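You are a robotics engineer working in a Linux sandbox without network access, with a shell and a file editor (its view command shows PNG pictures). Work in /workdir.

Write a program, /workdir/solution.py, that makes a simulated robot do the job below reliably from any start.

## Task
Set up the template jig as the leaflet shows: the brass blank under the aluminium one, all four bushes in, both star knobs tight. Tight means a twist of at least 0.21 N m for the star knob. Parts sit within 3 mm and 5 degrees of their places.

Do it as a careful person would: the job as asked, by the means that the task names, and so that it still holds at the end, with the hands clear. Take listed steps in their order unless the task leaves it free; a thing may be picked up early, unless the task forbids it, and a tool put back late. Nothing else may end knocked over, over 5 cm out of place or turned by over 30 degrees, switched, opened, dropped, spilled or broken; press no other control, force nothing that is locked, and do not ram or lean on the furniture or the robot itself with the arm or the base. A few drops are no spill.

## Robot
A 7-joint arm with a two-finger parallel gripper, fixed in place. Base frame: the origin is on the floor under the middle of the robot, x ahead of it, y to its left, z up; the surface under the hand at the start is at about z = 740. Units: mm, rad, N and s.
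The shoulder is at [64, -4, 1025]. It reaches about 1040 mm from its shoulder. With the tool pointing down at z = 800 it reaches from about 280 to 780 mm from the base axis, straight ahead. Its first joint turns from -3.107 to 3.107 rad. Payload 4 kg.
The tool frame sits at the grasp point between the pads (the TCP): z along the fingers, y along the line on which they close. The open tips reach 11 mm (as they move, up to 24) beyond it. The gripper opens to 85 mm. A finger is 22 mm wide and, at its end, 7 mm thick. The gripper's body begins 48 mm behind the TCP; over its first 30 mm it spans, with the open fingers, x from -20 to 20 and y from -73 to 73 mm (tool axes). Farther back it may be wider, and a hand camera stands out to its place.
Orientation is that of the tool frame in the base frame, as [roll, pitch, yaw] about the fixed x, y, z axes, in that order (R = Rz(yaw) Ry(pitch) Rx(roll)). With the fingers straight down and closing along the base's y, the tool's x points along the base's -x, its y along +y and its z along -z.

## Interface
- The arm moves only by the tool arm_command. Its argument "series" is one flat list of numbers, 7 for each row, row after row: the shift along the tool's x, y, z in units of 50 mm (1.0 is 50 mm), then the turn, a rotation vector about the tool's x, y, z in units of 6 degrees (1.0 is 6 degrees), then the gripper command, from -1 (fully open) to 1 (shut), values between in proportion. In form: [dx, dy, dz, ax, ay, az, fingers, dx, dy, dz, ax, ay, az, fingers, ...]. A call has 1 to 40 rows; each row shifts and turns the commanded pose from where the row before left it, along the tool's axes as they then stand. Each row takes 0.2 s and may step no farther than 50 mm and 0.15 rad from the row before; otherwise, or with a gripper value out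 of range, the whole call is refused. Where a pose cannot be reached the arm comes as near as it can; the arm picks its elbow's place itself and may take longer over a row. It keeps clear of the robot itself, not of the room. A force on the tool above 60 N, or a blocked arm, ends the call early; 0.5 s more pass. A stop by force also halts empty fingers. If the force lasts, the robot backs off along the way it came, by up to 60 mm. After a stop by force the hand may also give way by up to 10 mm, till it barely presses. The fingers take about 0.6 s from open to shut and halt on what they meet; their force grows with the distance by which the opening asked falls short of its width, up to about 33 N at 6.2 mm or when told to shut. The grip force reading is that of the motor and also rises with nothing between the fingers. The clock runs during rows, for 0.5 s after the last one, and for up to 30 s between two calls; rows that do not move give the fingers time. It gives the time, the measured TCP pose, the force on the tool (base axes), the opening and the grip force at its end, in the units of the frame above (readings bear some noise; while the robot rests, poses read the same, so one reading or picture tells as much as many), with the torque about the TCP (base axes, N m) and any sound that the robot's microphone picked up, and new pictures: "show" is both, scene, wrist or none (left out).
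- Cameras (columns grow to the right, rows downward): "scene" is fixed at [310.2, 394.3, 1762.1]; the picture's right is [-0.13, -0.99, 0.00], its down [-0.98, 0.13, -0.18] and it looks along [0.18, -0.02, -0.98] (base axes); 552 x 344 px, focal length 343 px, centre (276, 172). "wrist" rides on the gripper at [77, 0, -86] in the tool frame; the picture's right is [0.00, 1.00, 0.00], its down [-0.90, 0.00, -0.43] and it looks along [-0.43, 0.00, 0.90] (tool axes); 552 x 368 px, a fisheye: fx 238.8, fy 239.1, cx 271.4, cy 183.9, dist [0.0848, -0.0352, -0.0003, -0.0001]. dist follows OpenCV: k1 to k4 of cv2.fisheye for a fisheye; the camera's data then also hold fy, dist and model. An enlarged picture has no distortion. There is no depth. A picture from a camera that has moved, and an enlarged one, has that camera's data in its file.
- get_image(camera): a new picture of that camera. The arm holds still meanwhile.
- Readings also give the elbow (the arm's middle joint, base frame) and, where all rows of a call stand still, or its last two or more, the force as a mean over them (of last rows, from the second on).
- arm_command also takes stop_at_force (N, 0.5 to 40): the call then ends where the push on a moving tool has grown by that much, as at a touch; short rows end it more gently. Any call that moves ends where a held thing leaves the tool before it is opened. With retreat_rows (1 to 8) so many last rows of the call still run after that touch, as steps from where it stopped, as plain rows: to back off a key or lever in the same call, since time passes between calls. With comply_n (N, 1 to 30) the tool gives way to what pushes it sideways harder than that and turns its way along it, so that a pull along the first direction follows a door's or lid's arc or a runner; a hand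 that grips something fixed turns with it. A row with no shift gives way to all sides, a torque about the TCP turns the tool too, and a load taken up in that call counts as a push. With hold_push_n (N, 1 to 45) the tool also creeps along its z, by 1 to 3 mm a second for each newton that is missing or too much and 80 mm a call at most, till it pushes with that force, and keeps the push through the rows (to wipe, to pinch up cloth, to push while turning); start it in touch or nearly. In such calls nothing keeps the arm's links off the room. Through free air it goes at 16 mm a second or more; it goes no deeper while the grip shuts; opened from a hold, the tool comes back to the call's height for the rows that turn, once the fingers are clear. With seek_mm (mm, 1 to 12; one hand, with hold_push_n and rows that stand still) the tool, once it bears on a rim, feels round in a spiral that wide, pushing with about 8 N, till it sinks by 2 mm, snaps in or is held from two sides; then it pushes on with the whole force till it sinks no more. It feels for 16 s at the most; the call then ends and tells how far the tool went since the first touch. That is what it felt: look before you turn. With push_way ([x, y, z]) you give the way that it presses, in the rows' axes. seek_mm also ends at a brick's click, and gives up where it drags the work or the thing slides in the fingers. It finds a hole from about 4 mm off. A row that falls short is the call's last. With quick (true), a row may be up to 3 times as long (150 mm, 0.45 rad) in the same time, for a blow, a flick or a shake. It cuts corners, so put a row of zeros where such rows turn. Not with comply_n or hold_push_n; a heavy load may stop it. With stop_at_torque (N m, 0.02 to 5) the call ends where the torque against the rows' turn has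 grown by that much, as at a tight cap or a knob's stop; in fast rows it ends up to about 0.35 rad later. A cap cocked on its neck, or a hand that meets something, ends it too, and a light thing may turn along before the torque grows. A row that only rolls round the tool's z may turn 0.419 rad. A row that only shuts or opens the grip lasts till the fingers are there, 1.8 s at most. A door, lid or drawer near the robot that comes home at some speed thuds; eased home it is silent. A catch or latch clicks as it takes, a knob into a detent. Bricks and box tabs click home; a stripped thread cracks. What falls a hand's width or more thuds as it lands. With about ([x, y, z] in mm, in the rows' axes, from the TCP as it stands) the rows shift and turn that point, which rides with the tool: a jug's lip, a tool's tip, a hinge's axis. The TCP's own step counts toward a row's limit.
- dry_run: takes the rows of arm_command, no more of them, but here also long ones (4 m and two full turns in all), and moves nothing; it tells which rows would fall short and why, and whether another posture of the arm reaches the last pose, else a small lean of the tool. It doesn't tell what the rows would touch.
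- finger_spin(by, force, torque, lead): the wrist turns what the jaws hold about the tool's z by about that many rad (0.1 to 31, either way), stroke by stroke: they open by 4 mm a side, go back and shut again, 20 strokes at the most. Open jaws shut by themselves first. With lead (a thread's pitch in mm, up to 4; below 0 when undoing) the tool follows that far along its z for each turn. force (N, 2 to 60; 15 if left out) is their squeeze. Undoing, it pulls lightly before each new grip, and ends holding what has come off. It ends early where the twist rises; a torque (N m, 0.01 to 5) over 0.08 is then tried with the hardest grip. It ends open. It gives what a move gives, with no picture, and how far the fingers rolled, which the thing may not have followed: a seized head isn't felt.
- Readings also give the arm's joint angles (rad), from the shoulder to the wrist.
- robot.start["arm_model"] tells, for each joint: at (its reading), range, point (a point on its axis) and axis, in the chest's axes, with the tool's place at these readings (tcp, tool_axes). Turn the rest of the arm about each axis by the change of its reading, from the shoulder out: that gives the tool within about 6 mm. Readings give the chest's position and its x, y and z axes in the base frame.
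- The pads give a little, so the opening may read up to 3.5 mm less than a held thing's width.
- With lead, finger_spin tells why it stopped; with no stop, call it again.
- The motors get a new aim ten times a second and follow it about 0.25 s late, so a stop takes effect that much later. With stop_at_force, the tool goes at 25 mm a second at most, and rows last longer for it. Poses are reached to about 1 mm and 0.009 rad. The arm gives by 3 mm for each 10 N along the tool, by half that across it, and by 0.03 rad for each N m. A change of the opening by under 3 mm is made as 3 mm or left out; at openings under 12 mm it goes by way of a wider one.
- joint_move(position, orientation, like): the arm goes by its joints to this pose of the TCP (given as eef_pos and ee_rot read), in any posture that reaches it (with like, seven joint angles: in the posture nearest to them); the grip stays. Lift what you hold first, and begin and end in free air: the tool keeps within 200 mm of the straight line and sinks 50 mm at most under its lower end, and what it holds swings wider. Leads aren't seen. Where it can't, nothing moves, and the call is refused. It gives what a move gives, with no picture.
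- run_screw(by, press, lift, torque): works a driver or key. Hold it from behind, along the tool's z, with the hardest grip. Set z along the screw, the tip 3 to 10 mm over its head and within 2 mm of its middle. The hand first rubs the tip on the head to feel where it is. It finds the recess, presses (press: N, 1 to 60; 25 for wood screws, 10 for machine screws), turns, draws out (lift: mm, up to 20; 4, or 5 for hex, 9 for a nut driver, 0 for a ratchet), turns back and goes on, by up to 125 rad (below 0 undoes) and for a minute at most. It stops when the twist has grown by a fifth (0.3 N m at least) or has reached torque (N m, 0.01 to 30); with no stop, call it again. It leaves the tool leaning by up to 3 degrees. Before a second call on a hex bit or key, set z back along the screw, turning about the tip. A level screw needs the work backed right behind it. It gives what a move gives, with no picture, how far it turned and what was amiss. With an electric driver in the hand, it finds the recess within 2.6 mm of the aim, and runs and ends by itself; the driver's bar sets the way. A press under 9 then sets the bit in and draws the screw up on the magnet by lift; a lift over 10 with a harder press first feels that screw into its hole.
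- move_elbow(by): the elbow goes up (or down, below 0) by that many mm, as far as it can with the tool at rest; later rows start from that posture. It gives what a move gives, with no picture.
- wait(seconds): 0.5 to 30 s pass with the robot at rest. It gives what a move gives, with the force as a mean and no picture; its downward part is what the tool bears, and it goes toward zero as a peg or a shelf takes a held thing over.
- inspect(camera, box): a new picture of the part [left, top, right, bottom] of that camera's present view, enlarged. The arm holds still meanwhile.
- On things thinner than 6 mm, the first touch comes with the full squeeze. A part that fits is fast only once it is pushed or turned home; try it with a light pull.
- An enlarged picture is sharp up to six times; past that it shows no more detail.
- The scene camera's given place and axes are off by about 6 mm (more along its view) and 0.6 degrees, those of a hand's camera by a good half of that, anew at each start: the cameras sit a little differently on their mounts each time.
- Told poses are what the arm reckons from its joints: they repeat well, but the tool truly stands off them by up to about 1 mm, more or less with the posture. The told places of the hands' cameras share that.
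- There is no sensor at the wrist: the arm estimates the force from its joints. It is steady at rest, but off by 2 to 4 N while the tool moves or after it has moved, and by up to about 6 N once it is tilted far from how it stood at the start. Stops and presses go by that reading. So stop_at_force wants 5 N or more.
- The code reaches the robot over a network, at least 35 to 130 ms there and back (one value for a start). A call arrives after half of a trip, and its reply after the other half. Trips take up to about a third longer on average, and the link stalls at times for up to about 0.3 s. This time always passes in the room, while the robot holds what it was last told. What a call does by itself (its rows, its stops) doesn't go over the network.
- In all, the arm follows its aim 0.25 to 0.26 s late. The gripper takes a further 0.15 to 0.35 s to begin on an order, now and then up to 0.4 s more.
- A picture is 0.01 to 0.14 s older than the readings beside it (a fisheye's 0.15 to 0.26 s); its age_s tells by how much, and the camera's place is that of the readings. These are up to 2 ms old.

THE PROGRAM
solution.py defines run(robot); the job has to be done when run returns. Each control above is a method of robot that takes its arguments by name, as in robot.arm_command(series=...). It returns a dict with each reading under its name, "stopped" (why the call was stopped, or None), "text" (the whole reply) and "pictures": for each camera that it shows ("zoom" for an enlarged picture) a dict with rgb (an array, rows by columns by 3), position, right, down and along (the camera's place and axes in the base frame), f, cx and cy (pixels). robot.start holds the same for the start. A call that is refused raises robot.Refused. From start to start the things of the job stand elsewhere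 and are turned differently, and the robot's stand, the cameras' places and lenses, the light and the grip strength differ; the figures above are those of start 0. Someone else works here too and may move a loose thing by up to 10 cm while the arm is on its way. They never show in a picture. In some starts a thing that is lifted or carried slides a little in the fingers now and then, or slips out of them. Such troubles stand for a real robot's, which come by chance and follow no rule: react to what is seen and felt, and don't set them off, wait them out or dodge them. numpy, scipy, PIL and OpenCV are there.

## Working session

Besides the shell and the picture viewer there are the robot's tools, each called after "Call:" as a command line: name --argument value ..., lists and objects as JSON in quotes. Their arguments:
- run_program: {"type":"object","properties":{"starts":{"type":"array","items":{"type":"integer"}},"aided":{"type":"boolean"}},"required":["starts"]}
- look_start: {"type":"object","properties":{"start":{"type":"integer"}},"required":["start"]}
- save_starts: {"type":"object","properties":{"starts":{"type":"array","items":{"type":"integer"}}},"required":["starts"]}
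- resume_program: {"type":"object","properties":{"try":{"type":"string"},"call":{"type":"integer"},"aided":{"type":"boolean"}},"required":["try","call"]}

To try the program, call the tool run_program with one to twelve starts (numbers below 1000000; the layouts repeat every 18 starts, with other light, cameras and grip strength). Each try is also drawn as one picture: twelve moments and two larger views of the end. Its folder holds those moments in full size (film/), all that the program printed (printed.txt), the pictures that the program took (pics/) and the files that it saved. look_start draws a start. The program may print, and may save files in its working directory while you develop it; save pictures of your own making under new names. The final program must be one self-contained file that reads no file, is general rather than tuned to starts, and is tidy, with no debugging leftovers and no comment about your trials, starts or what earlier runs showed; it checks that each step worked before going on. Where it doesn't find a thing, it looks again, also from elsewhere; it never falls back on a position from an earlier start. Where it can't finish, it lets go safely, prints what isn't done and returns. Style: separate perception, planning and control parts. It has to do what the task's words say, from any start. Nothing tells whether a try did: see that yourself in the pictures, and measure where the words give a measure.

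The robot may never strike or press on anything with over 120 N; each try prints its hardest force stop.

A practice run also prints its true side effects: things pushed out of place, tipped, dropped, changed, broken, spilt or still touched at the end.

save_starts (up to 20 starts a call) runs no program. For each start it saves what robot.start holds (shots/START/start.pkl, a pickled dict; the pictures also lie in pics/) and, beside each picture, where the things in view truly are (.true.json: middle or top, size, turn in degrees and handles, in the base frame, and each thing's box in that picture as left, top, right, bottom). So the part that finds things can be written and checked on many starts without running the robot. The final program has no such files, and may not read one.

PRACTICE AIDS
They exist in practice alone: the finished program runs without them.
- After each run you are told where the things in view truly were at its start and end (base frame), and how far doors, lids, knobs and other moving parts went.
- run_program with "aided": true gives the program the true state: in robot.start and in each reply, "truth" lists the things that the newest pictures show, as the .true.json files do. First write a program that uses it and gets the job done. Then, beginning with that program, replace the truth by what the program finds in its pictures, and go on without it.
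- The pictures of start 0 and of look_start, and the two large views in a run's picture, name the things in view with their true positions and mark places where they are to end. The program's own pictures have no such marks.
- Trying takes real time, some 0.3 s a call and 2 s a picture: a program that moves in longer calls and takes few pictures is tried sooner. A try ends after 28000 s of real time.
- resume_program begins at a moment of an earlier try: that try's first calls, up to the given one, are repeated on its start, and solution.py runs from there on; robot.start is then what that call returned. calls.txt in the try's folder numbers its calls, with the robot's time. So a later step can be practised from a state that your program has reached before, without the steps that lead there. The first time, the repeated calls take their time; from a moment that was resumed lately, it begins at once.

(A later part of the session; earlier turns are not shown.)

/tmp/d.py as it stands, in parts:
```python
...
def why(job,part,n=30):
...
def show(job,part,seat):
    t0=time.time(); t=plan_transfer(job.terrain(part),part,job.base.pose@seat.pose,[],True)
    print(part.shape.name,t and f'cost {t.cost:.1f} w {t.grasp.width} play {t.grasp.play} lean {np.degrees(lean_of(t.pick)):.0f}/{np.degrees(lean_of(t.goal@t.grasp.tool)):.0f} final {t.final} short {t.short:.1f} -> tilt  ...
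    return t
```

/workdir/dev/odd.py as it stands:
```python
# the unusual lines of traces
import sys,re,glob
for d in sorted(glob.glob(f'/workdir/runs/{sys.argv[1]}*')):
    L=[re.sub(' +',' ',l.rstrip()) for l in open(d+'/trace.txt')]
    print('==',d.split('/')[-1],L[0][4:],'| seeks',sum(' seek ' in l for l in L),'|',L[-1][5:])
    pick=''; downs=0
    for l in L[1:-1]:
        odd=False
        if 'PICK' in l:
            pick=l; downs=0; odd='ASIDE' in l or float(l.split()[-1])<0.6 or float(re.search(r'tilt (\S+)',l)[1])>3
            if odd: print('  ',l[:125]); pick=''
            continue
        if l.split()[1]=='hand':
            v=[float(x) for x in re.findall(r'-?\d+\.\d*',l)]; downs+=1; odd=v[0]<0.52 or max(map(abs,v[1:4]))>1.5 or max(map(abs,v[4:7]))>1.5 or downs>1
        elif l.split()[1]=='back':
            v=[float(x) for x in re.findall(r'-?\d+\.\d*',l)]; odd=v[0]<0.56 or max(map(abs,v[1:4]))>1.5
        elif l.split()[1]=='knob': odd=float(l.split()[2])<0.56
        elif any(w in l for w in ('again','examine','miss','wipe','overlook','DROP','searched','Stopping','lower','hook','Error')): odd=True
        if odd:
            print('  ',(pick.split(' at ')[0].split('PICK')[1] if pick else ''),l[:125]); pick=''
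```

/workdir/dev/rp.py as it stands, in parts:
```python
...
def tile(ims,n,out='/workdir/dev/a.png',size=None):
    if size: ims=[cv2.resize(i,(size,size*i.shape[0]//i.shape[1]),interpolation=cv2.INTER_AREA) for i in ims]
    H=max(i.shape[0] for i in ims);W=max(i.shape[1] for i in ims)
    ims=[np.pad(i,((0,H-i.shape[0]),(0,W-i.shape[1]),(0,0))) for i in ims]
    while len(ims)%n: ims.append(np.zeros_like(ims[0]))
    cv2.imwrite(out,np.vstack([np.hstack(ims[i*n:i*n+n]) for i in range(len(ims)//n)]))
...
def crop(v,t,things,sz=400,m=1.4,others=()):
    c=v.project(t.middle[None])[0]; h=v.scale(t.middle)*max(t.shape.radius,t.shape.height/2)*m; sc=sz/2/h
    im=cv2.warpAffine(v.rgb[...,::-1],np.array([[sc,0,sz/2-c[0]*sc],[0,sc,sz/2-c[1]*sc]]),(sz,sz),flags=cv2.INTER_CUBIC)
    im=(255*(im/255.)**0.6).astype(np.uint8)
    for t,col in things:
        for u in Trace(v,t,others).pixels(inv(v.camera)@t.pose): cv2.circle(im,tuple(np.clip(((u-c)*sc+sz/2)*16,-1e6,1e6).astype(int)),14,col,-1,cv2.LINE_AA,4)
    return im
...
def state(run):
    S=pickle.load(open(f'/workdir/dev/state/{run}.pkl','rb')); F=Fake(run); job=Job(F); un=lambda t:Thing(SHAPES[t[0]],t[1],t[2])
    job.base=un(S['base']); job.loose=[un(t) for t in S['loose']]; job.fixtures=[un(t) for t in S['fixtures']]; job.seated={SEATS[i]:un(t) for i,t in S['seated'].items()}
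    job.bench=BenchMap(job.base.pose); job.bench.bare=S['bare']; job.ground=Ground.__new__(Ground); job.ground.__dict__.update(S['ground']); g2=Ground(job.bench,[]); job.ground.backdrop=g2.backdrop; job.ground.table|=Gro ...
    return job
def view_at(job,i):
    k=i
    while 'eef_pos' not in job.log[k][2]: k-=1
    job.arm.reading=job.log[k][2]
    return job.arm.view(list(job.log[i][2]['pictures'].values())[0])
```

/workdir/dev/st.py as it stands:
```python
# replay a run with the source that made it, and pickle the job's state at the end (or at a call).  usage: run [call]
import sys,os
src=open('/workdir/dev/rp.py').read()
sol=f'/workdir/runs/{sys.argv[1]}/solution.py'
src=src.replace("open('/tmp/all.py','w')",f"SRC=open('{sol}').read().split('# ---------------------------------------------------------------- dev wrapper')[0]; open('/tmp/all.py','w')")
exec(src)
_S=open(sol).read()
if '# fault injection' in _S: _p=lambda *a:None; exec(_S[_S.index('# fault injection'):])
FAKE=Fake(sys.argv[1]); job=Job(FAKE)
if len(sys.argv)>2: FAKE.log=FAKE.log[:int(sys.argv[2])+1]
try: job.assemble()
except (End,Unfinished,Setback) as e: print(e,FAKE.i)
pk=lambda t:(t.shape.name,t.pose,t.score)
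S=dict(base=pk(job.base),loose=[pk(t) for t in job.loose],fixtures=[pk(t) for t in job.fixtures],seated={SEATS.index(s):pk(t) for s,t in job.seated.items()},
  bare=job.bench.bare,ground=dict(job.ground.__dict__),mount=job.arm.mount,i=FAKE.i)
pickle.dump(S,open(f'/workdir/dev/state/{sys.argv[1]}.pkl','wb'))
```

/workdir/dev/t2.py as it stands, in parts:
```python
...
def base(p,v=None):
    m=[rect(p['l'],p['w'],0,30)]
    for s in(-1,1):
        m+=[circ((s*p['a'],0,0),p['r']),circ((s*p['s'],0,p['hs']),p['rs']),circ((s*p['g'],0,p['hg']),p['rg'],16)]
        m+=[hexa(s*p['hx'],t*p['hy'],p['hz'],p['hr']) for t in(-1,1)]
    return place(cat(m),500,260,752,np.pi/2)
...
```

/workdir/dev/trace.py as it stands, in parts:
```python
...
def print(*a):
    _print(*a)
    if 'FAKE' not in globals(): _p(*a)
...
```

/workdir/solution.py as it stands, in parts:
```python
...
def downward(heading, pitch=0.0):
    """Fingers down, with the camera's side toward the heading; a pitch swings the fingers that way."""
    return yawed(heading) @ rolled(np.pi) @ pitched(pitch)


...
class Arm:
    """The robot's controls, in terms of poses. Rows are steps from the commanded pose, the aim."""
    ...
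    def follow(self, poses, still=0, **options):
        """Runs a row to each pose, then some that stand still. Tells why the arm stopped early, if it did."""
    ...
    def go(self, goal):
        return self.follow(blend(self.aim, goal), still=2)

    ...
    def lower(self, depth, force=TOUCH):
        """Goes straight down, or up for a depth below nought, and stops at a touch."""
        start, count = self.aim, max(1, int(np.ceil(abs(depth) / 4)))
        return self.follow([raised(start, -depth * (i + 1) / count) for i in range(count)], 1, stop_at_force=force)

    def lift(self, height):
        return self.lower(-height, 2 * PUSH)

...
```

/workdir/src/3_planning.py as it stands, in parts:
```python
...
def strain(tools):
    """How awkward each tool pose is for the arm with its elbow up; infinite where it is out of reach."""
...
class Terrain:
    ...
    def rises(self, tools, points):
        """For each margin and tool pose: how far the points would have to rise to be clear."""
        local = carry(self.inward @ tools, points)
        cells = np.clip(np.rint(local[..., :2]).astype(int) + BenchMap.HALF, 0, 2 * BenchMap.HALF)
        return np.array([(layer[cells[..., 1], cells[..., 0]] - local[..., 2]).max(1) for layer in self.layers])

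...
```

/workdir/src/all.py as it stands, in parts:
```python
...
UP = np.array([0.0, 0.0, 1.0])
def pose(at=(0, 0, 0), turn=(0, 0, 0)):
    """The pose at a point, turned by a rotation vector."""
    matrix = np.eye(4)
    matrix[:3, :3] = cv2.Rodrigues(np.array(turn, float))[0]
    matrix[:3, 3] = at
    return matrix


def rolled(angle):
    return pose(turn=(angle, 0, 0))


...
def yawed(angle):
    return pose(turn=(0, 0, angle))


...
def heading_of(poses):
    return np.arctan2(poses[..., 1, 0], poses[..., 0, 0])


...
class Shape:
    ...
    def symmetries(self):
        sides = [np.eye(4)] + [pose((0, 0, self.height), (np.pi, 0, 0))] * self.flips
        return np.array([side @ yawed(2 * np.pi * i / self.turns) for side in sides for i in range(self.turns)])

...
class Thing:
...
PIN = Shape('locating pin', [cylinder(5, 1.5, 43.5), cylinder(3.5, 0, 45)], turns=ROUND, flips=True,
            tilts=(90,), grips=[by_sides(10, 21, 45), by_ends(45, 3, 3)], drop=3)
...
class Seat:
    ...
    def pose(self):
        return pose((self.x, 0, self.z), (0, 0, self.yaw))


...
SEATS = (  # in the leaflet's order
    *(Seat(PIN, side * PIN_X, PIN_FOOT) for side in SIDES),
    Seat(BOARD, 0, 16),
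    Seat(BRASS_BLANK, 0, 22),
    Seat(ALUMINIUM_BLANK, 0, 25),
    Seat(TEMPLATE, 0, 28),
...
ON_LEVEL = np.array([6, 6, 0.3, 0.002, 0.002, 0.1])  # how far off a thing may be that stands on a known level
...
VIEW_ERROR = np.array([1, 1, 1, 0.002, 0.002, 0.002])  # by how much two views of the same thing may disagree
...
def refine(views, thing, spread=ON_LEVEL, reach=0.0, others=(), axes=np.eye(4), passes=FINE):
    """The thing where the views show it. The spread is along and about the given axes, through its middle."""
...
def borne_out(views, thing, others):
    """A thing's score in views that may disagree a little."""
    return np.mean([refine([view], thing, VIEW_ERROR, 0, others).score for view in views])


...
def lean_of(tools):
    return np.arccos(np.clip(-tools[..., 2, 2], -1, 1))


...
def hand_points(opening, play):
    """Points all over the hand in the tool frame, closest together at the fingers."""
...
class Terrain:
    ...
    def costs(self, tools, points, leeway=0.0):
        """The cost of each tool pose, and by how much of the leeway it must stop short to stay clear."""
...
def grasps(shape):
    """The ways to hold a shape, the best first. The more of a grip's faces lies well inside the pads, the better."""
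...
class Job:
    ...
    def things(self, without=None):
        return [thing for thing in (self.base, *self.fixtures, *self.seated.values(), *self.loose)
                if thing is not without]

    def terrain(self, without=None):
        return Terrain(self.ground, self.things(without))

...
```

```bash
cd /workdir; python3 dev/odd.py 024 | cut -c1-150 | awk '/^==/{n=0} {if(n++<42)print}'
```

```text
== 024_start12 base [500.73 259.93 738.77] -90.1 0.62 | seeks 1 | calls 349 real 1177 cpu 100
    locating pin #41 DROP locating pin 10 12 [501.3 207.7 848.5]
    #41 Trying again: the locating pin slipped out of the fingers.
    #47 examine locating pin [501. 207. 766.] v3 h1 -> [500.12 241.28 760.71] 0.52 tilt 82.1
    #47 searched; truth [([541.0, 522.0, 766.0], 0, -90.0), ([501.0, 241.0, 761.0], 90, -177.0)]
   #49 PICK locating pin at [500.97 241.91 760.97] tilt 82.1 cost 7.6 lean 34.6/48.0 play 6.0 short 0.0 sight 0.58
    #55 hand 0.59 off [-0.35 -0.14 -0.95] [ 0.1 6.5 -0.1] guide 0.79 [0.04 0.11]
    #62 back 0.77 off [-0.08 1.98 -0.2 ] [-0. -0. -6.9]
    large bush #187 DROP large bush 11 11 [501.4 226.9 832.4]
    #187 Trying again: the large bush slipped out of the fingers.
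    #193 examine large bush [501. 226. 776.] v3 h1 -> [501.79 226.81 776.04] 0.86 tilt 0.3
    #193 searched; truth [([703.0, 481.0, 749.0], 0, 149.0), ([502.0, 226.0, 777.0], 0, 76.0)]
    large bush #203 DROP large bush 12 13 [501.1 293.4 834.6]
    #203 Trying again: the large bush slipped out of the fingers.
    #209 examine large bush [501. 294. 776.] v3 h1 -> [503.92 295.17 780.18] 0.83 tilt 27.3
    #209 searched; truth [([504.0, 295.0, 781.0], 28, 176.0), ([502.0, 226.0, 777.0], 0, 76.0)]
   #211 PICK large bush at [504.23 294.6 780.19] tilt 27.3 cost 5.5 lean 21.6/24.0 play 6.0 short 0.0 sight 0.87
   #268 PICK strap clamp at [647.64 558.84 743.87] tilt 0.0 cost 8.5 lean 24.0/24.0 play 3.0 short 0.0 ASIDE sight 0.86
== 024_start13 base [501.02 210.12 739.51] -90.1 0.64 | seeks 0 | calls 281 real 1006 cpu 290
    locating pin #41 DROP locating pin 3 12 [530.5 361.2 849.4]
    #41 Trying again: the locating pin slipped out of the fingers.
    #43 overlook [530. 361. 750.] True
    #49 examine locating pin [532. 442. 750.] v3 h0 -> [541.5 428.39 766.51] 0.74 tilt 1.2
    #49 searched; truth [([541.0, 472.0, 766.0], 0, -90.0), ([541.0, 428.0, 766.0], 0, -107.0)]
    locating pin #74 DROP locating pin 2 13 [540.7 471.2 874. ]
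    #74 Trying again: the locating pin slipped out of the fingers.
    #80 examine locating pin [541. 472. 766.] v3 h1 -> [541.85 472.42 766.53] 0.76 tilt 1.3
    #80 searched; truth [([541.0, 473.0, 766.0], 0, -132.0), ([501.0, 157.0, 766.0], 0, -111.0)]
    backing board #104 DROP backing board 1 8 [664.2 138.6 829.6]
    #104 Trying again: the backing board slipped out of the fingers.
    #110 examine backing board [664. 139. 755.] v3 h1 -> [667.72 139.37 754.9 ] 0.74 tilt 0.3
    #110 searched; truth [([668.0, 139.0, 755.0], 0, -90.0)]
    drill template #162 DROP drill template 11 13 [501.5 210.5 844.7]
    #162 Trying again: the drill template slipped out of the fingers.
    #168 examine drill template [501. 210. 772.] v3 h1 -> [540.47 215.78 768.66] 0.15 tilt 37.8
    #170 overlook [501. 210. 750.] True
    #176 examine drill template [558. 147. 750.] v3 h0 -> [553.92 153.65 757.66] 0.69 tilt 31.2
    #176 searched; truth [([554.0, 154.0, 758.0], 31, -92.0)]
    #178 lower 29.9 stopped in row 8: the force on the tool changed by F [-2.0, -0.6, 1.8]
    #179 wipe [ 35.36 -35.36 0. ] [609.4 116.7 763.8] [-2.1, 0.1, 2.1] None
    #180 miss drill template [554. 154. 758.] 0.64
    #180 Trying again: the drill template had to be slid into the open.
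    #182 overlook [589. 118. 750.] True
    #189 examine drill template [557. 157. 750.] v3 h0 -> [553.47 153.66 757.25] 0.70 tilt 30.9
    #189 searched; truth [([554.0, 154.0, 758.0], 31, -92.0)]
    #191 lower 30.2 stopped in row 7: the force on the tool changed by F [-0.2, -1.0, 3.2]
    #192 wipe [ 35.36 -35.36 0. ] [608.8 116.5 764.3] [-1.3, -1.0, 2.2] None
    #193 miss drill template [553. 154. 757.] 0.65
    #193 Trying again: the drill template had to be slid into the open.
    #195 overlook [589. 118. 750.] True
    #201 examine drill template [555. 157. 750.] v3 h0 -> [553.28 153.52 757.33] 0.70 tilt 31.2
    #201 searched; truth [([553.0, 154.0, 758.0], 31, -92.0)]
    #203 lower 30.4 stopped in row 7: the force on the tool changed by F [0.6, 0.9, 3.3]
    #204 wipe [ 35.36 -35.36 0. ] [609.3 117.7 765.1] [-2.0, -0.9, 1.4] None
    #205 miss drill template [553. 154. 757.] 0.66
    #205 Trying again: the drill template had to be slid into the open.
    #207 overlook [589. 118. 750.] True
    #213 examine drill template [557. 155. 750.] v3 h0 -> [553.19 153.55 757.45] 0.70 tilt 31.1
    #213 searched; truth [([553.0, 153.0, 758.0], 31, -92.0)]
    #215 lower 30.3 stopped in row 7: the force on the tool changed by F [-2.8, -1.1, 3.6]
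== 024_start15 base [ 260.45 -500.59 740.3 ] -179.9 0.63 | seeks 0 | calls 223 real 457 cpu 85
    locating pin #42 DROP locating pin 7 12 [ 274.7 -511.5 849.4]
    #42 Trying again: the locating pin slipped out of the fingers.
    #44 overlook [ 274. -511. 750.] True
    #50 examine locating pin [ 308. -518. 750.] v3 h0 -> [ 304.75 -517.38 761.91] 0.54 tilt 89.9
    #50 searched; truth [([522.0, -541.0, 766.0], 0, 180.0), ([304.0, -518.0, 761.0], 90, 83.0)]
   #52 PICK locating pin at [ 304.96 -517.49 761.96] tilt 89.9 cost 3.2 lean 7.9/6.0 play 6.0 short 0.0 ASIDE sight 0.66
    #58 hand 0.46 off [-0.01 0.11 0.01] [-0. -0. -0.] guide 0.33 [0. 0.]
   #80 PICK locating pin at [ 514.75 -268.74 745.61] tilt 90.0 cost 2.2 lean 6.0/6.0 play 6.0 short 0.1 ASIDE sight 0.71
   #95 PICK locating pin at [ 507.92 -268.79 745.66] tilt 89.9 cost 2.2 lean 5.9/6.0 play 6.0 short 0.1 ASIDE sight 0.72
   #109 PICK locating pin at [ 507.9 -269.12 745.67] tilt 89.9 cost 2.2 lean 5.9/6.0 play 6.0 short 0.1 ASIDE sight 0.73
   #123 PICK locating pin at [ 507.51 -268.49 745.75] tilt 89.9 cost 2.0 lean 5.9/6.0 play 6.0 short 0.4 ASIDE sight 0.73
   #137 PICK locating pin at [ 507.65 -268.52 745.61] tilt 90.0 cost 2.2 lean 6.0/6.0 play 6.0 short 0.1 ASIDE sight 0.67
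   #151 PICK locating pin at [ 506.87 -268.35 745.76] tilt 89.9 cost 2.0 lean 5.9/6.0 play 6.0 short 0.4 ASIDE sight 0.72
   #166 PICK locating pin at [ 499.73 -276.36 745.48] tilt 90.0 cost 2.2 lean 6.0/6.0 play 6.0 short 0.1 ASIDE sight 0.72
   #180 PICK locating pin at [ 499.59 -276.78 745.68] tilt 89.9 cost 2.2 lean 5.9/6.0 play 6.0 short 0.1 ASIDE sight 0.72
   #194 PICK locating pin at [ 498.48 -276.3 745.7 ] tilt 89.9 cost 2.1 lean 5.9/6.0 play 6.0 short 0.4 ASIDE sight 0.73
    #201 hand 0.51 off [-4.48 -0.6 8.49] [ 0.1 -13. -0.3] guide 0.42 [0. 0.]
    #207 Trying again: the locating pin did not stay as it was put.
    #213 examine locating pin [ 500. -276. 745.] v3 h1 -> [ 502.47 -276.25 743.72] 0.53 tilt 89.1
    #213 searched; truth [([207.0, -501.0, 766.0], 0, 177.0), ([502.0, -277.0, 745.0], 90, 82.0)]
   #215 PICK locating pin at [ 502.13 -276.59 744.34] tilt 89.1 cost 5.8 lean 8.2/6.0 play 3.0 short 0.0 ASIDE sight 0.55
    #220 Trying again: the fingers did not close on the locating pin.
    #220 Stopping: the locating pin would not go into its place.
== 024_start8 base [ 310.1 -449.76 740.72] 180.0 0.66 | seeks 0 | calls 232 real 740 cpu 208
    locating pin #56 DROP locating pin 7 13 [ 418.1 -456.8 872.4]
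    #56 Trying again: the locating pin slipped out of the fingers.
    #58 overlook [ 422. -461. 751.] True
    #64 examine locating pin [ 480. -477. 751.] v3 h0 -> [ 475.7 -474.44 762.06] 0.75 tilt 0.2
    #64 searched; truth [([476.0, -475.0, 762.0], 0, -179.0), ([257.0, -451.0, 766.0], 0, -180.0)]
    aluminium blank #116 DROP aluminium blank 9 14 [ 253.8 -484.8 843.1]
    #116 Trying again: the aluminium blank slipped out of the fingers.
    #118 overlook [ 254. -485. 751.] True
    #124 examine aluminium blank [ 201. -508. 751.] v3 h0 -> [ 217.39 -504.98 753.49] 0.80 tilt 24.7
    #124 searched; truth [([217.0, -506.0, 753.0], 25, 180.0)]
    #126 lower 35.3 stopped in row 9: the force on the tool changed by F [-1.3, -0.4, 2.0]
    #127 wipe [ 35.36 -35.36 0. ] [ 250.1 -561.3 764.3] [-5.0, 4.7, 7.3] None
    #128 miss aluminium blank [ 217. -505. 753.] 0.85
    #128 Trying again: the aluminium blank had to be slid into the open.
    #131 overlook [ 253. -540. 751.] True
    #137 examine aluminium blank [ 201. -509. 751.] v3 h0 -> [ 217.5 -504.74 753.54] 0.81 tilt 24.9
    #137 searched; truth [([217.0, -506.0, 753.0], 25, 180.0)]
    #139 lower 35.5 stopped in row 9: the force on the tool changed by F [-1.0, -1.3, 3.2]
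    #140 wipe [ 35.36 -35.36 0. ] [ 251.9 -561.2 764.2] [-4.9, 3.9, 5.0] None
    #141 miss aluminium blank [ 218. -505. 754.] 0.87
    #141 Trying again: the aluminium blank had to be slid into the open.
    #144 overlook [ 253. -540. 751.] True
    #150 examine aluminium blank [ 201. -509. 751.] v3 h0 -> [ 217.39 -504.72 753.84] 0.81 tilt 24.9
    #150 searched; truth [([217.0, -506.0, 753.0], 25, 180.0)]
    #152 lower 35.0 stopped in row 10: the force on the tool changed b F [-1.7, -1.1, 1.1]
    #153 wipe [ 35.36 -35.36 0. ] [ 251. -562.6 764.4] [-7.2, 6.2, 7.4] None
    #154 miss aluminium blank [ 217. -505. 754.] 0.86
    #154 Trying again: the aluminium blank had to be slid into the open.
    #158 overlook [ 253. -540. 751.] True
    #164 examine aluminium blank [ 201. -510. 751.] v3 h0 -> [ 217.44 -504.73 753.88] 0.81 tilt 25.0
    #164 searched; truth [([217.0, -506.0, 753.0], 25, 180.0)]
    #166 lower 35.2 stopped in row 10: the force on the tool changed b F [-2.4, 1.2, 2.0]
    #167 wipe [ 17.68 -17.68 0. ] [ 235.9 -546.1 765.6] [-2.2, 1.5, 1.0] None
    #168 miss aluminium blank [ 217. -505. 754.] 0.87
    #168 Trying again: the aluminium blank had to be slid into the open.
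    #170 overlook [ 235. -522. 751.] True
    #176 examine aluminium blank [ 202. -508. 751.] v3 h0 -> [ 217.37 -504.6 754.07] 0.81 tilt 25.2
    #176 searched; truth [([217.0, -506.0, 753.0], 25, 180.0)]
    #178 lower 35.1 stopped in row 10: the force on the tool changed b F [-1.8, 0.2, 3.3]
    #179 wipe [ 17.68 -17.68 0. ] [ 235.4 -544.4 766.2] [-2.7, -0.1, 1.4] None
    #180 miss aluminium blank [ 217. -505. 754.] 0.86
```

```bash
cd /workdir; python3 dev/st.py 024_start15 77 | tail -3; cat > /tmp/t.py <<'E'
exec(open('/tmp/d.py').read())
job=state('024_start15'); p=[t for t in job.loose if t.shape is PIN and t.tilt>1][0]; print(p.middle,p.pose[:3,2])
seat=next(s for s in SEATS if s not in job.seated); goal=job.base.pose@seat.pose; T=job.terrain(p)
show(job,p,seat)
rows={}
for g in grasps(PIN):
    if g.width!=10 or g.play>3: continue
    pk=p.pose@PIN.symmetries@g.tool; pl=goal@PIN.symmetries@g.tool
    a=T.costs(pk,hand_points(10,3.0))[0].min(); b=T.costs(pl,hand_points(10,3.0),3)[0].min()
    k=round(np.degrees(lean_of(g.tool))); r=rows.setdefault(k,[np.inf]*3+[0]); r[0]=min(r[0],a+g.cost); r[1]=min(r[1],b+g.cost); r[2]=min(r[2],a+b+g.cost); r[3]+=1
for k in sorted(rows): print(k,np.round(rows[k],1))
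E
python3 /tmp/t.py
```

```text
Trying again: the locating pin slipped out of the fingers.
log ended 78
[ 514.63 -268.67  745.46] [-0.87  0.49  0.  ]
locating pin cost 2.2 w 10 play 6.0 lean 6/6 final False short 0.1 -> tilt 90 1.5
0 [ inf  1.5  inf 77. ]
12 [  inf   2.4   inf 144. ]
24 [  inf   2.8   inf 136. ]
36 [  inf   3.4   inf 130. ]
48 [  inf   4.3   inf 116. ]
60 [  inf   7.5   inf 106. ]
72 [inf inf inf 98.]
84 [ 3.7  inf  inf 92. ]
96 [ 3.7  inf  inf 92. ]
108 [inf inf inf 98.]
120 [  inf  10.1   inf 106. ]
132 [  inf   7.5   inf 116. ]
144 [ inf   6.  inf 130.]
156 [  inf   5.3   inf 136. ]
168 [  inf   4.8   inf 144. ]
180 [ inf  4.3  inf 77. ]
```

```bash
cd /workdir; cat > /tmp/t.py <<'E'
exec(open('/tmp/d.py').read())
job=state('024_start15'); p=[t for t in job.loose if t.shape is PIN and t.tilt>1][0]; T=job.terrain(p)
for L in (72,60,48):
  R=[]
  for g in grasps(PIN):
    if g.width!=10 or g.play>3 or round(np.degrees(lean_of(g.tool)))!=L: continue
    pk=p.pose@PIN.symmetries@g.tool; pk=pk[[lean_of(pk).argmin()]]
    R.append((round(float(T.rises(pk,hand_points(10,3.0))[0,0]),2),strain(pk)[0].round(1),np.degrees(lean_of(pk))[0].round(),g.tool[:3,3].round(1),round(g.cost,1)))
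  R.sort(key=lambda r:r[0]); print(L,R[:4])
print(why(job,p,12))
E
python3 /tmp/t.py; sed -n '/^def hand_points/,/^class/p' src/3_planning.py
```

```text
72 [(-2.13, np.float64(inf), np.float64(18.0), array([24.1,  0. , 37.7]), np.float64(5.8)), (-2.13, np.float64(inf), np.float64(18.0), array([-24.1,   0. ,  37.7]), np.float64(5.8)), (-1.8, np.float64(inf), np.float64(18.0), array([23.8,  0. , 43.9]), np.float64(5.7)), (-1.8, np.float64(inf), np.float64(18.0), array([-23.8,   0. ,  43.9]), np.float64(5.7))]
60 [(-1.14, np.float64(inf), np.float64(30.0), array([23.1,  0. , 35.9]), np.float64(6.1)), (-1.14, np.float64(inf), np.float64(30.0), array([-23.1,   0. ,  35.9]), np.float64(6.1)), (-0.94, np.float64(inf), np.float64(30.0), array([22.9,  0. , 39.3]), np.float64(5.8)), (-0.94, np.float64(inf), np.float64(30.0), array([-22.9,   0. ,  39.3]), np.float64(5.8))]
48 [(-0.78, np.float64(inf), np.float64(42.0), array([21.5,  0. , 52.4]), np.float64(5.7)), (-0.78, np.float64(inf), np.float64(42.0), array([-21.5,   0. ,  52.4]), np.float64(5.7)), (-0.56, np.float64(inf), np.float64(42.0), array([21.3,  0. , 48.1]), np.float64(5.7)), (-0.56, np.float64(inf), np.float64(42.0), array([-21.3,   0. ,  48.1]), np.float64(5.7))]
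locating pin [-254.63 -231.43    5.16]
   (45, 0, 0, -120) (-4.6, 0.1, 0.1, np.float64(9.4), [-11.0, -32.0, 22.0], [-288.0, -225.0, 5.0])
   (45, 0, 0, 60) (-4.6, 0.1, 0.1, np.float64(9.4), [11.0, 32.0, 22.0], [-288.0, -225.0, 5.0])
   (45, 12, 60, -120) (-4.1, 0.2, 0.3, np.float64(10.2), [11.0, -32.0, 22.0], [-282.0, -214.0, 4.0])
   (45, 18, -120, 60) (-4.1, 0.2, 0.3, np.float64(10.2), [11.0, 32.0, 22.0], [-284.0, -217.0, 4.0])
   (45, 18, -120, -120) (-4.1, 0.5, 0.4, np.float64(10.2), [-11.0, -32.0, 22.0], [-284.0, -217.0, 4.0])
   (45, 12, 60, 60) (-4.1, 0.5, 0.4, np.float64(10.2), [-11.0, 32.0, 22.0], [-282.0, -214.0, 4.0])
   (45, 30, 60, -120) (-3.6, 0.8, 0.8, np.float64(11.0), [11.0, -32.0, 22.0], [-282.0, -214.0, 4.0])
   (45, 30, 60, 60) (-3.6, 1.7, 1.5, np.float64(11.0), [-11.0, 32.0, 22.0], [-282.0, -214.0, 4.0])
   (10, 6, -30, -30) (-3.4, 0.0, 0.0, np.float64(5.7), [-11.0, -15.0, 25.0], [-262.0, -245.0, 3.0])
   (10, 6, 150, -30) (-3.4, 0.0, 0.0, np.float64(5.7), [11.0, -15.0, 25.0], [-262.0, -244.0, 3.0])
   (45, 42, 60, -120) (-3.3, 1.7, 1.8, np.float64(11.0), [11.0, -32.0, 22.0], [-282.0, -214.0, 3.0])
   (45, 42, 60, 60) (-3.3, 3.2, 3.0, np.float64(11.0), [-11.0, 32.0, 22.0], [-282.0, -214.0, 3.0])
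None
def hand_points(opening, play):
    """Points all over the hand in the tool frame, closest together at the fingers."""
    fingers = finger_prisms(opening, play)
    tip = finger_tip(opening)
    points = np.vstack([prism.shell(5) for prism in fingers[:4]] + [prism.shell(14) for prism in fingers[4:]]
                       + [PALM.shell(20)] + [prism.shell(30) for prism in WRIST])
    return points[(points[:, 2] > tip - 13) | (np.abs(points[:, 0]) > 8.9) | (points[:, 2] < tip - 37)]


class Terrain:
```

```bash
cd /workdir; cat > /tmp/t.py <<'E'
exec(open('/tmp/d.py').read())
job=state('024_start15'); p=[t for t in job.loose if t.shape is PIN and t.tilt>1][0]; T=job.terrain(p)
n=0
for g in grasps(PIN):
    if g.width!=10 or g.play>3 or round(np.degrees(lean_of(g.tool)))!=72 or abs(abs(g.tool[0,3])-24.1)>.1 or abs(g.tool[2,3]-37.7)>.1: continue
    pk=p.pose@PIN.symmetries@g.tool; pk=pk[lean_of(pk)<0.35]
    print(g.tool.round(2)); print(np.degrees(heading_of(pk)),pk[:,:3,2],strain(pk),T.rises(pk,hand_points(10,3.0))[0],T.costs(pk,hand_points(10,3.0)))
E
python3 /tmp/t.py
```

```text
[[ 0.31  0.   -0.95 24.09]
 [-0.   -1.   -0.    0.  ]
 [-0.95  0.   -0.31 37.67]
 [ 0.    0.    0.    1.  ]]
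[-29.67 150.33] [[ 0.27 -0.15 -0.95]
 [-0.27  0.15 -0.95]] [inf inf] [  -2.13 9755.33] (array([inf, inf]), array([0., 0.]))
[[  0.31   0.     0.95 -24.09]
 [  0.    -1.    -0.     0.  ]
 [  0.95   0.    -0.31  37.67]
 [  0.     0.     0.     1.  ]]
[150.33 -29.67] [[ 0.27 -0.15 -0.95]
 [-0.27  0.15 -0.95]] [ inf 0.28] [  -2.13 9929.68] (array([inf, inf]), array([   0.  , 9930.48]))
```

```bash
cd /workdir; python3 dev/st.py 024_start12 46 | tail -1; cat > /tmp/t.py <<'E'
exec(open('/tmp/d.py').read())
ims=[]
for r,ii,mid,yaw in (('024_start12',(43,45,47),(501,241,760.2),-177),('024_start15',(209,211,213),(502,-277,745.3),82)):
    job=state(r); V=[view_at(job,i) for i in ii]; job.loose=[t for t in job.loose if not (t.shape is PIN and norm(t.middle-mid)<40)]
    if '15' in r: job.seated={}
    best=max((refine(V,Thing(PIN,pose(mid)@yawed(h)@rolled(np.pi/2)@pose(-UP*22.5)),ON_LEVEL,2,job.things()) for h in np.arange(0,np.pi,0.1)),key=lambda t:t.score)
    print(best.middle,best.score,borne_out(V,best,job.things()),[round(refine([v],best,VIEW_ERROR,0,job.things()).score,2) for v in V])
    ims+=[crop(v,best,[(best,(0,255,0))],sz=400,m=1.5) for v in V]
tile(ims,3)
E
python3 /tmp/t.py
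```

```text
log ended 47
[500.41 241.15 760.56] 0.5844602851368075 0.6847919132641126 [0.73, 0.7, 0.63]
[ 502.33 -276.65  744.34] 0.4882733133679072 0.5251131107464966 [0.48, 0.57, 0.52]
```

View /workdir/dev/a.png

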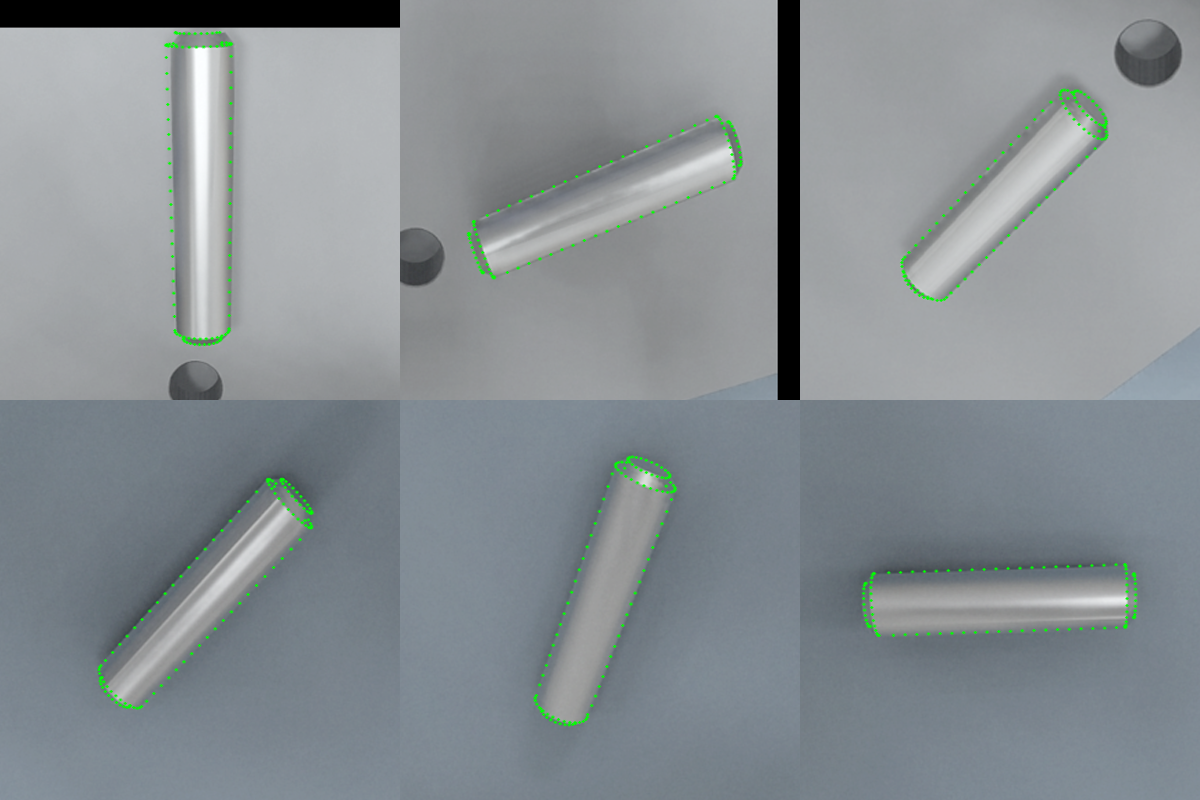

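```bash
cd /workdir; cat > dev/exp8.py <<'E'
def run(robot):
    arm=Arm.__new__(Arm); arm.robot,arm.reading,arm.fingers=robot,robot.start,1.0; arm.aim=arm.pose
    def where():
        T=robot.get_image(camera='wrist')['truth']
        t=[t for t in T if t['name']=='long aluminium blank'][0]; print('  alu',t['centre'],t['tilt'],t['yaw']); return np.array(t['centre'])
    def drag(xy,z,slide,push):
        arm.go(pose((*xy,z+50))@downward(-np.pi/2+1.57)); print(arm.lower(30),arm.pose[:3,3])
        start,count=arm.aim,int(norm(slide)/4)
        arm.follow([],2,hold_push_n=push); start=arm.aim=arm.pose; print(arm.pose[:3,3],arm.reading['force'])
        arm.follow([pose(np.array(slide)*(i+1)/count)@start for i in range(count)],hold_push_n=push); arm.aim=arm.pose
        print(arm.pose[:3,3],arm.reading['force'],arm.reading['stopped']); arm.lift(50); return where()
    arm.lift(20); c=where()
    c=drag((217,-492),760,(0,-30,0),8)
    c=drag(c[:2],c[2],(-20,0,0),8)
    c=drag(c[:2],c[2],(20,0,0),20)
E
cat src/[1-4]_*.py > solution.py; echo "np.set_printoptions(precision=1,suppress=True)" >> solution.py; cat dev/exp8.py >> solution.py
```

```text
(no output)
```

Call:
resume_program --try "024_start8" --call 125 --aided true

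```text
start 8: the program ran to its end; ended at 295 s after 20 calls; force stops 0; side effects: none; picture: runs/025_start8/film.png
truly, at the start (base frame, mm): locating pin middle [572.0, -491.0, 766.0], turned 180.0 degrees; locating pin middle [528.0, -491.0, 766.0], turned 180.0 degrees; brown backing board middle [240.0, -608.0, 755.0], turned -180.0 degrees; brass blank middle [55.0, -436.0, 753.0], turned -180.0 degrees; long aluminium blank middle [55.0, -608.0, 753.0], turned -180.0 degrees; red drill template middle [55.0, -522.0, 756.0], turned -180.0 degrees; large drill bush middle [565.0, -432.0, 749.0], turned -34.0 degrees; small drill bush middle [643.0, -486.0, 749.0], turned 149.0 degrees; small drill bush middle [299.0, -374.0, 749.0], turned 154.0 degrees; large drill bush middle [227.0, -370.0, 749.0], turned -103.0 degrees; blue heel spacer middle [544.0, -360.0, 750.0], turned 37.0 degrees; strap clamp middle [514.0, -588.0, 745.0], turned -126.0 degrees; blue heel spacer middle [413.0, -306.0, 750.0], turned -44.0 degrees; strap clamp middle [653.0, -554.0, 745.0], turned 168.0 degrees; star knob middle [603.0, -654.0, 754.0], turned -144.0 degrees; star knob middle [317.0, -285.0, 754.0], turned 147.0 degrees
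truly, at the end (base frame, mm): locating pin middle [363.0, -451.0, 766.0], turned 179.0 degrees; locating pin middle [257.0, -451.0, 766.0], turned -179.0 degrees; brown backing board middle [309.0, -451.0, 759.0], turned 180.0 degrees; brass blank middle [310.0, -451.0, 763.0], turned 180.0 degrees; long aluminium blank middle [218.0, -525.0, 741.0], turned -180.0 degrees; red drill template middle [55.0, -522.0, 756.0], turned -180.0 degrees; large drill bush middle [565.0, -432.0, 749.0], turned -34.0 degrees; small drill bush middle [643.0, -486.0, 749.0], turned 149.0 degrees; small drill bush middle [299.0, -374.0, 749.0], turned 154.0 degrees; large drill bush middle [227.0, -370.0, 749.0], turned -103.0 degrees; blue heel spacer middle [544.0, -360.0, 750.0], turned 37.0 degrees; strap clamp middle [514.0, -588.0, 745.0], turned -126.0 degrees; blue heel spacer middle [413.0, -306.0, 750.0], turned -44.0 degrees; strap clamp middle [653.0, -554.0, 745.0], turned 168.0 degrees; star knob middle [603.0, -654.0, 754.0], turned -144.0 degrees; star knob middle [317.0, -285.0, 754.0], turned 147.0 degrees
  alu [217.0, -506.0, 753.0] 25 180.0
stopped in row 9: the force on the tool changed by as much as was asked; the commanded pose now lies on the row's line, as far along as the tool got [ 216.7 -491.6  783.5]
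[ 216.7 -491.6  783.2] [-0.8, 1.8, 7.1]
[ 216.4 -521.4  774.5] [0.8, 0.7, 0.2] None
  alu [217.0, -524.0, 741.0] 0 -180.0
stopped in row 8: the force on the tool changed by as much as was asked; the commanded pose now lies on the row's line, as far along as the tool got [ 216.8 -524.2  767.5]
[ 216.8 -524.2  767.4] [-1.5, 3.2, 7.0]
[ 201.  -525.5  767.4] [4.7, 2.4, 7.1] None
  alu [217.0, -524.0, 741.0] 0 -180.0
stopped in row 7: the force on the tool changed by as much as was asked; the commanded pose now lies on the row's line, as far along as the tool got [ 212.6 -521.5  767.5]
[ 212.7 -522.5  767.2] [-2.8, 5.5, 18.5]
[ 226.6 -526.6  767.2] [-11.1, 0.0, 17.5] None
  alu [218.0, -525.0, 741.0] 0 -180.0
```

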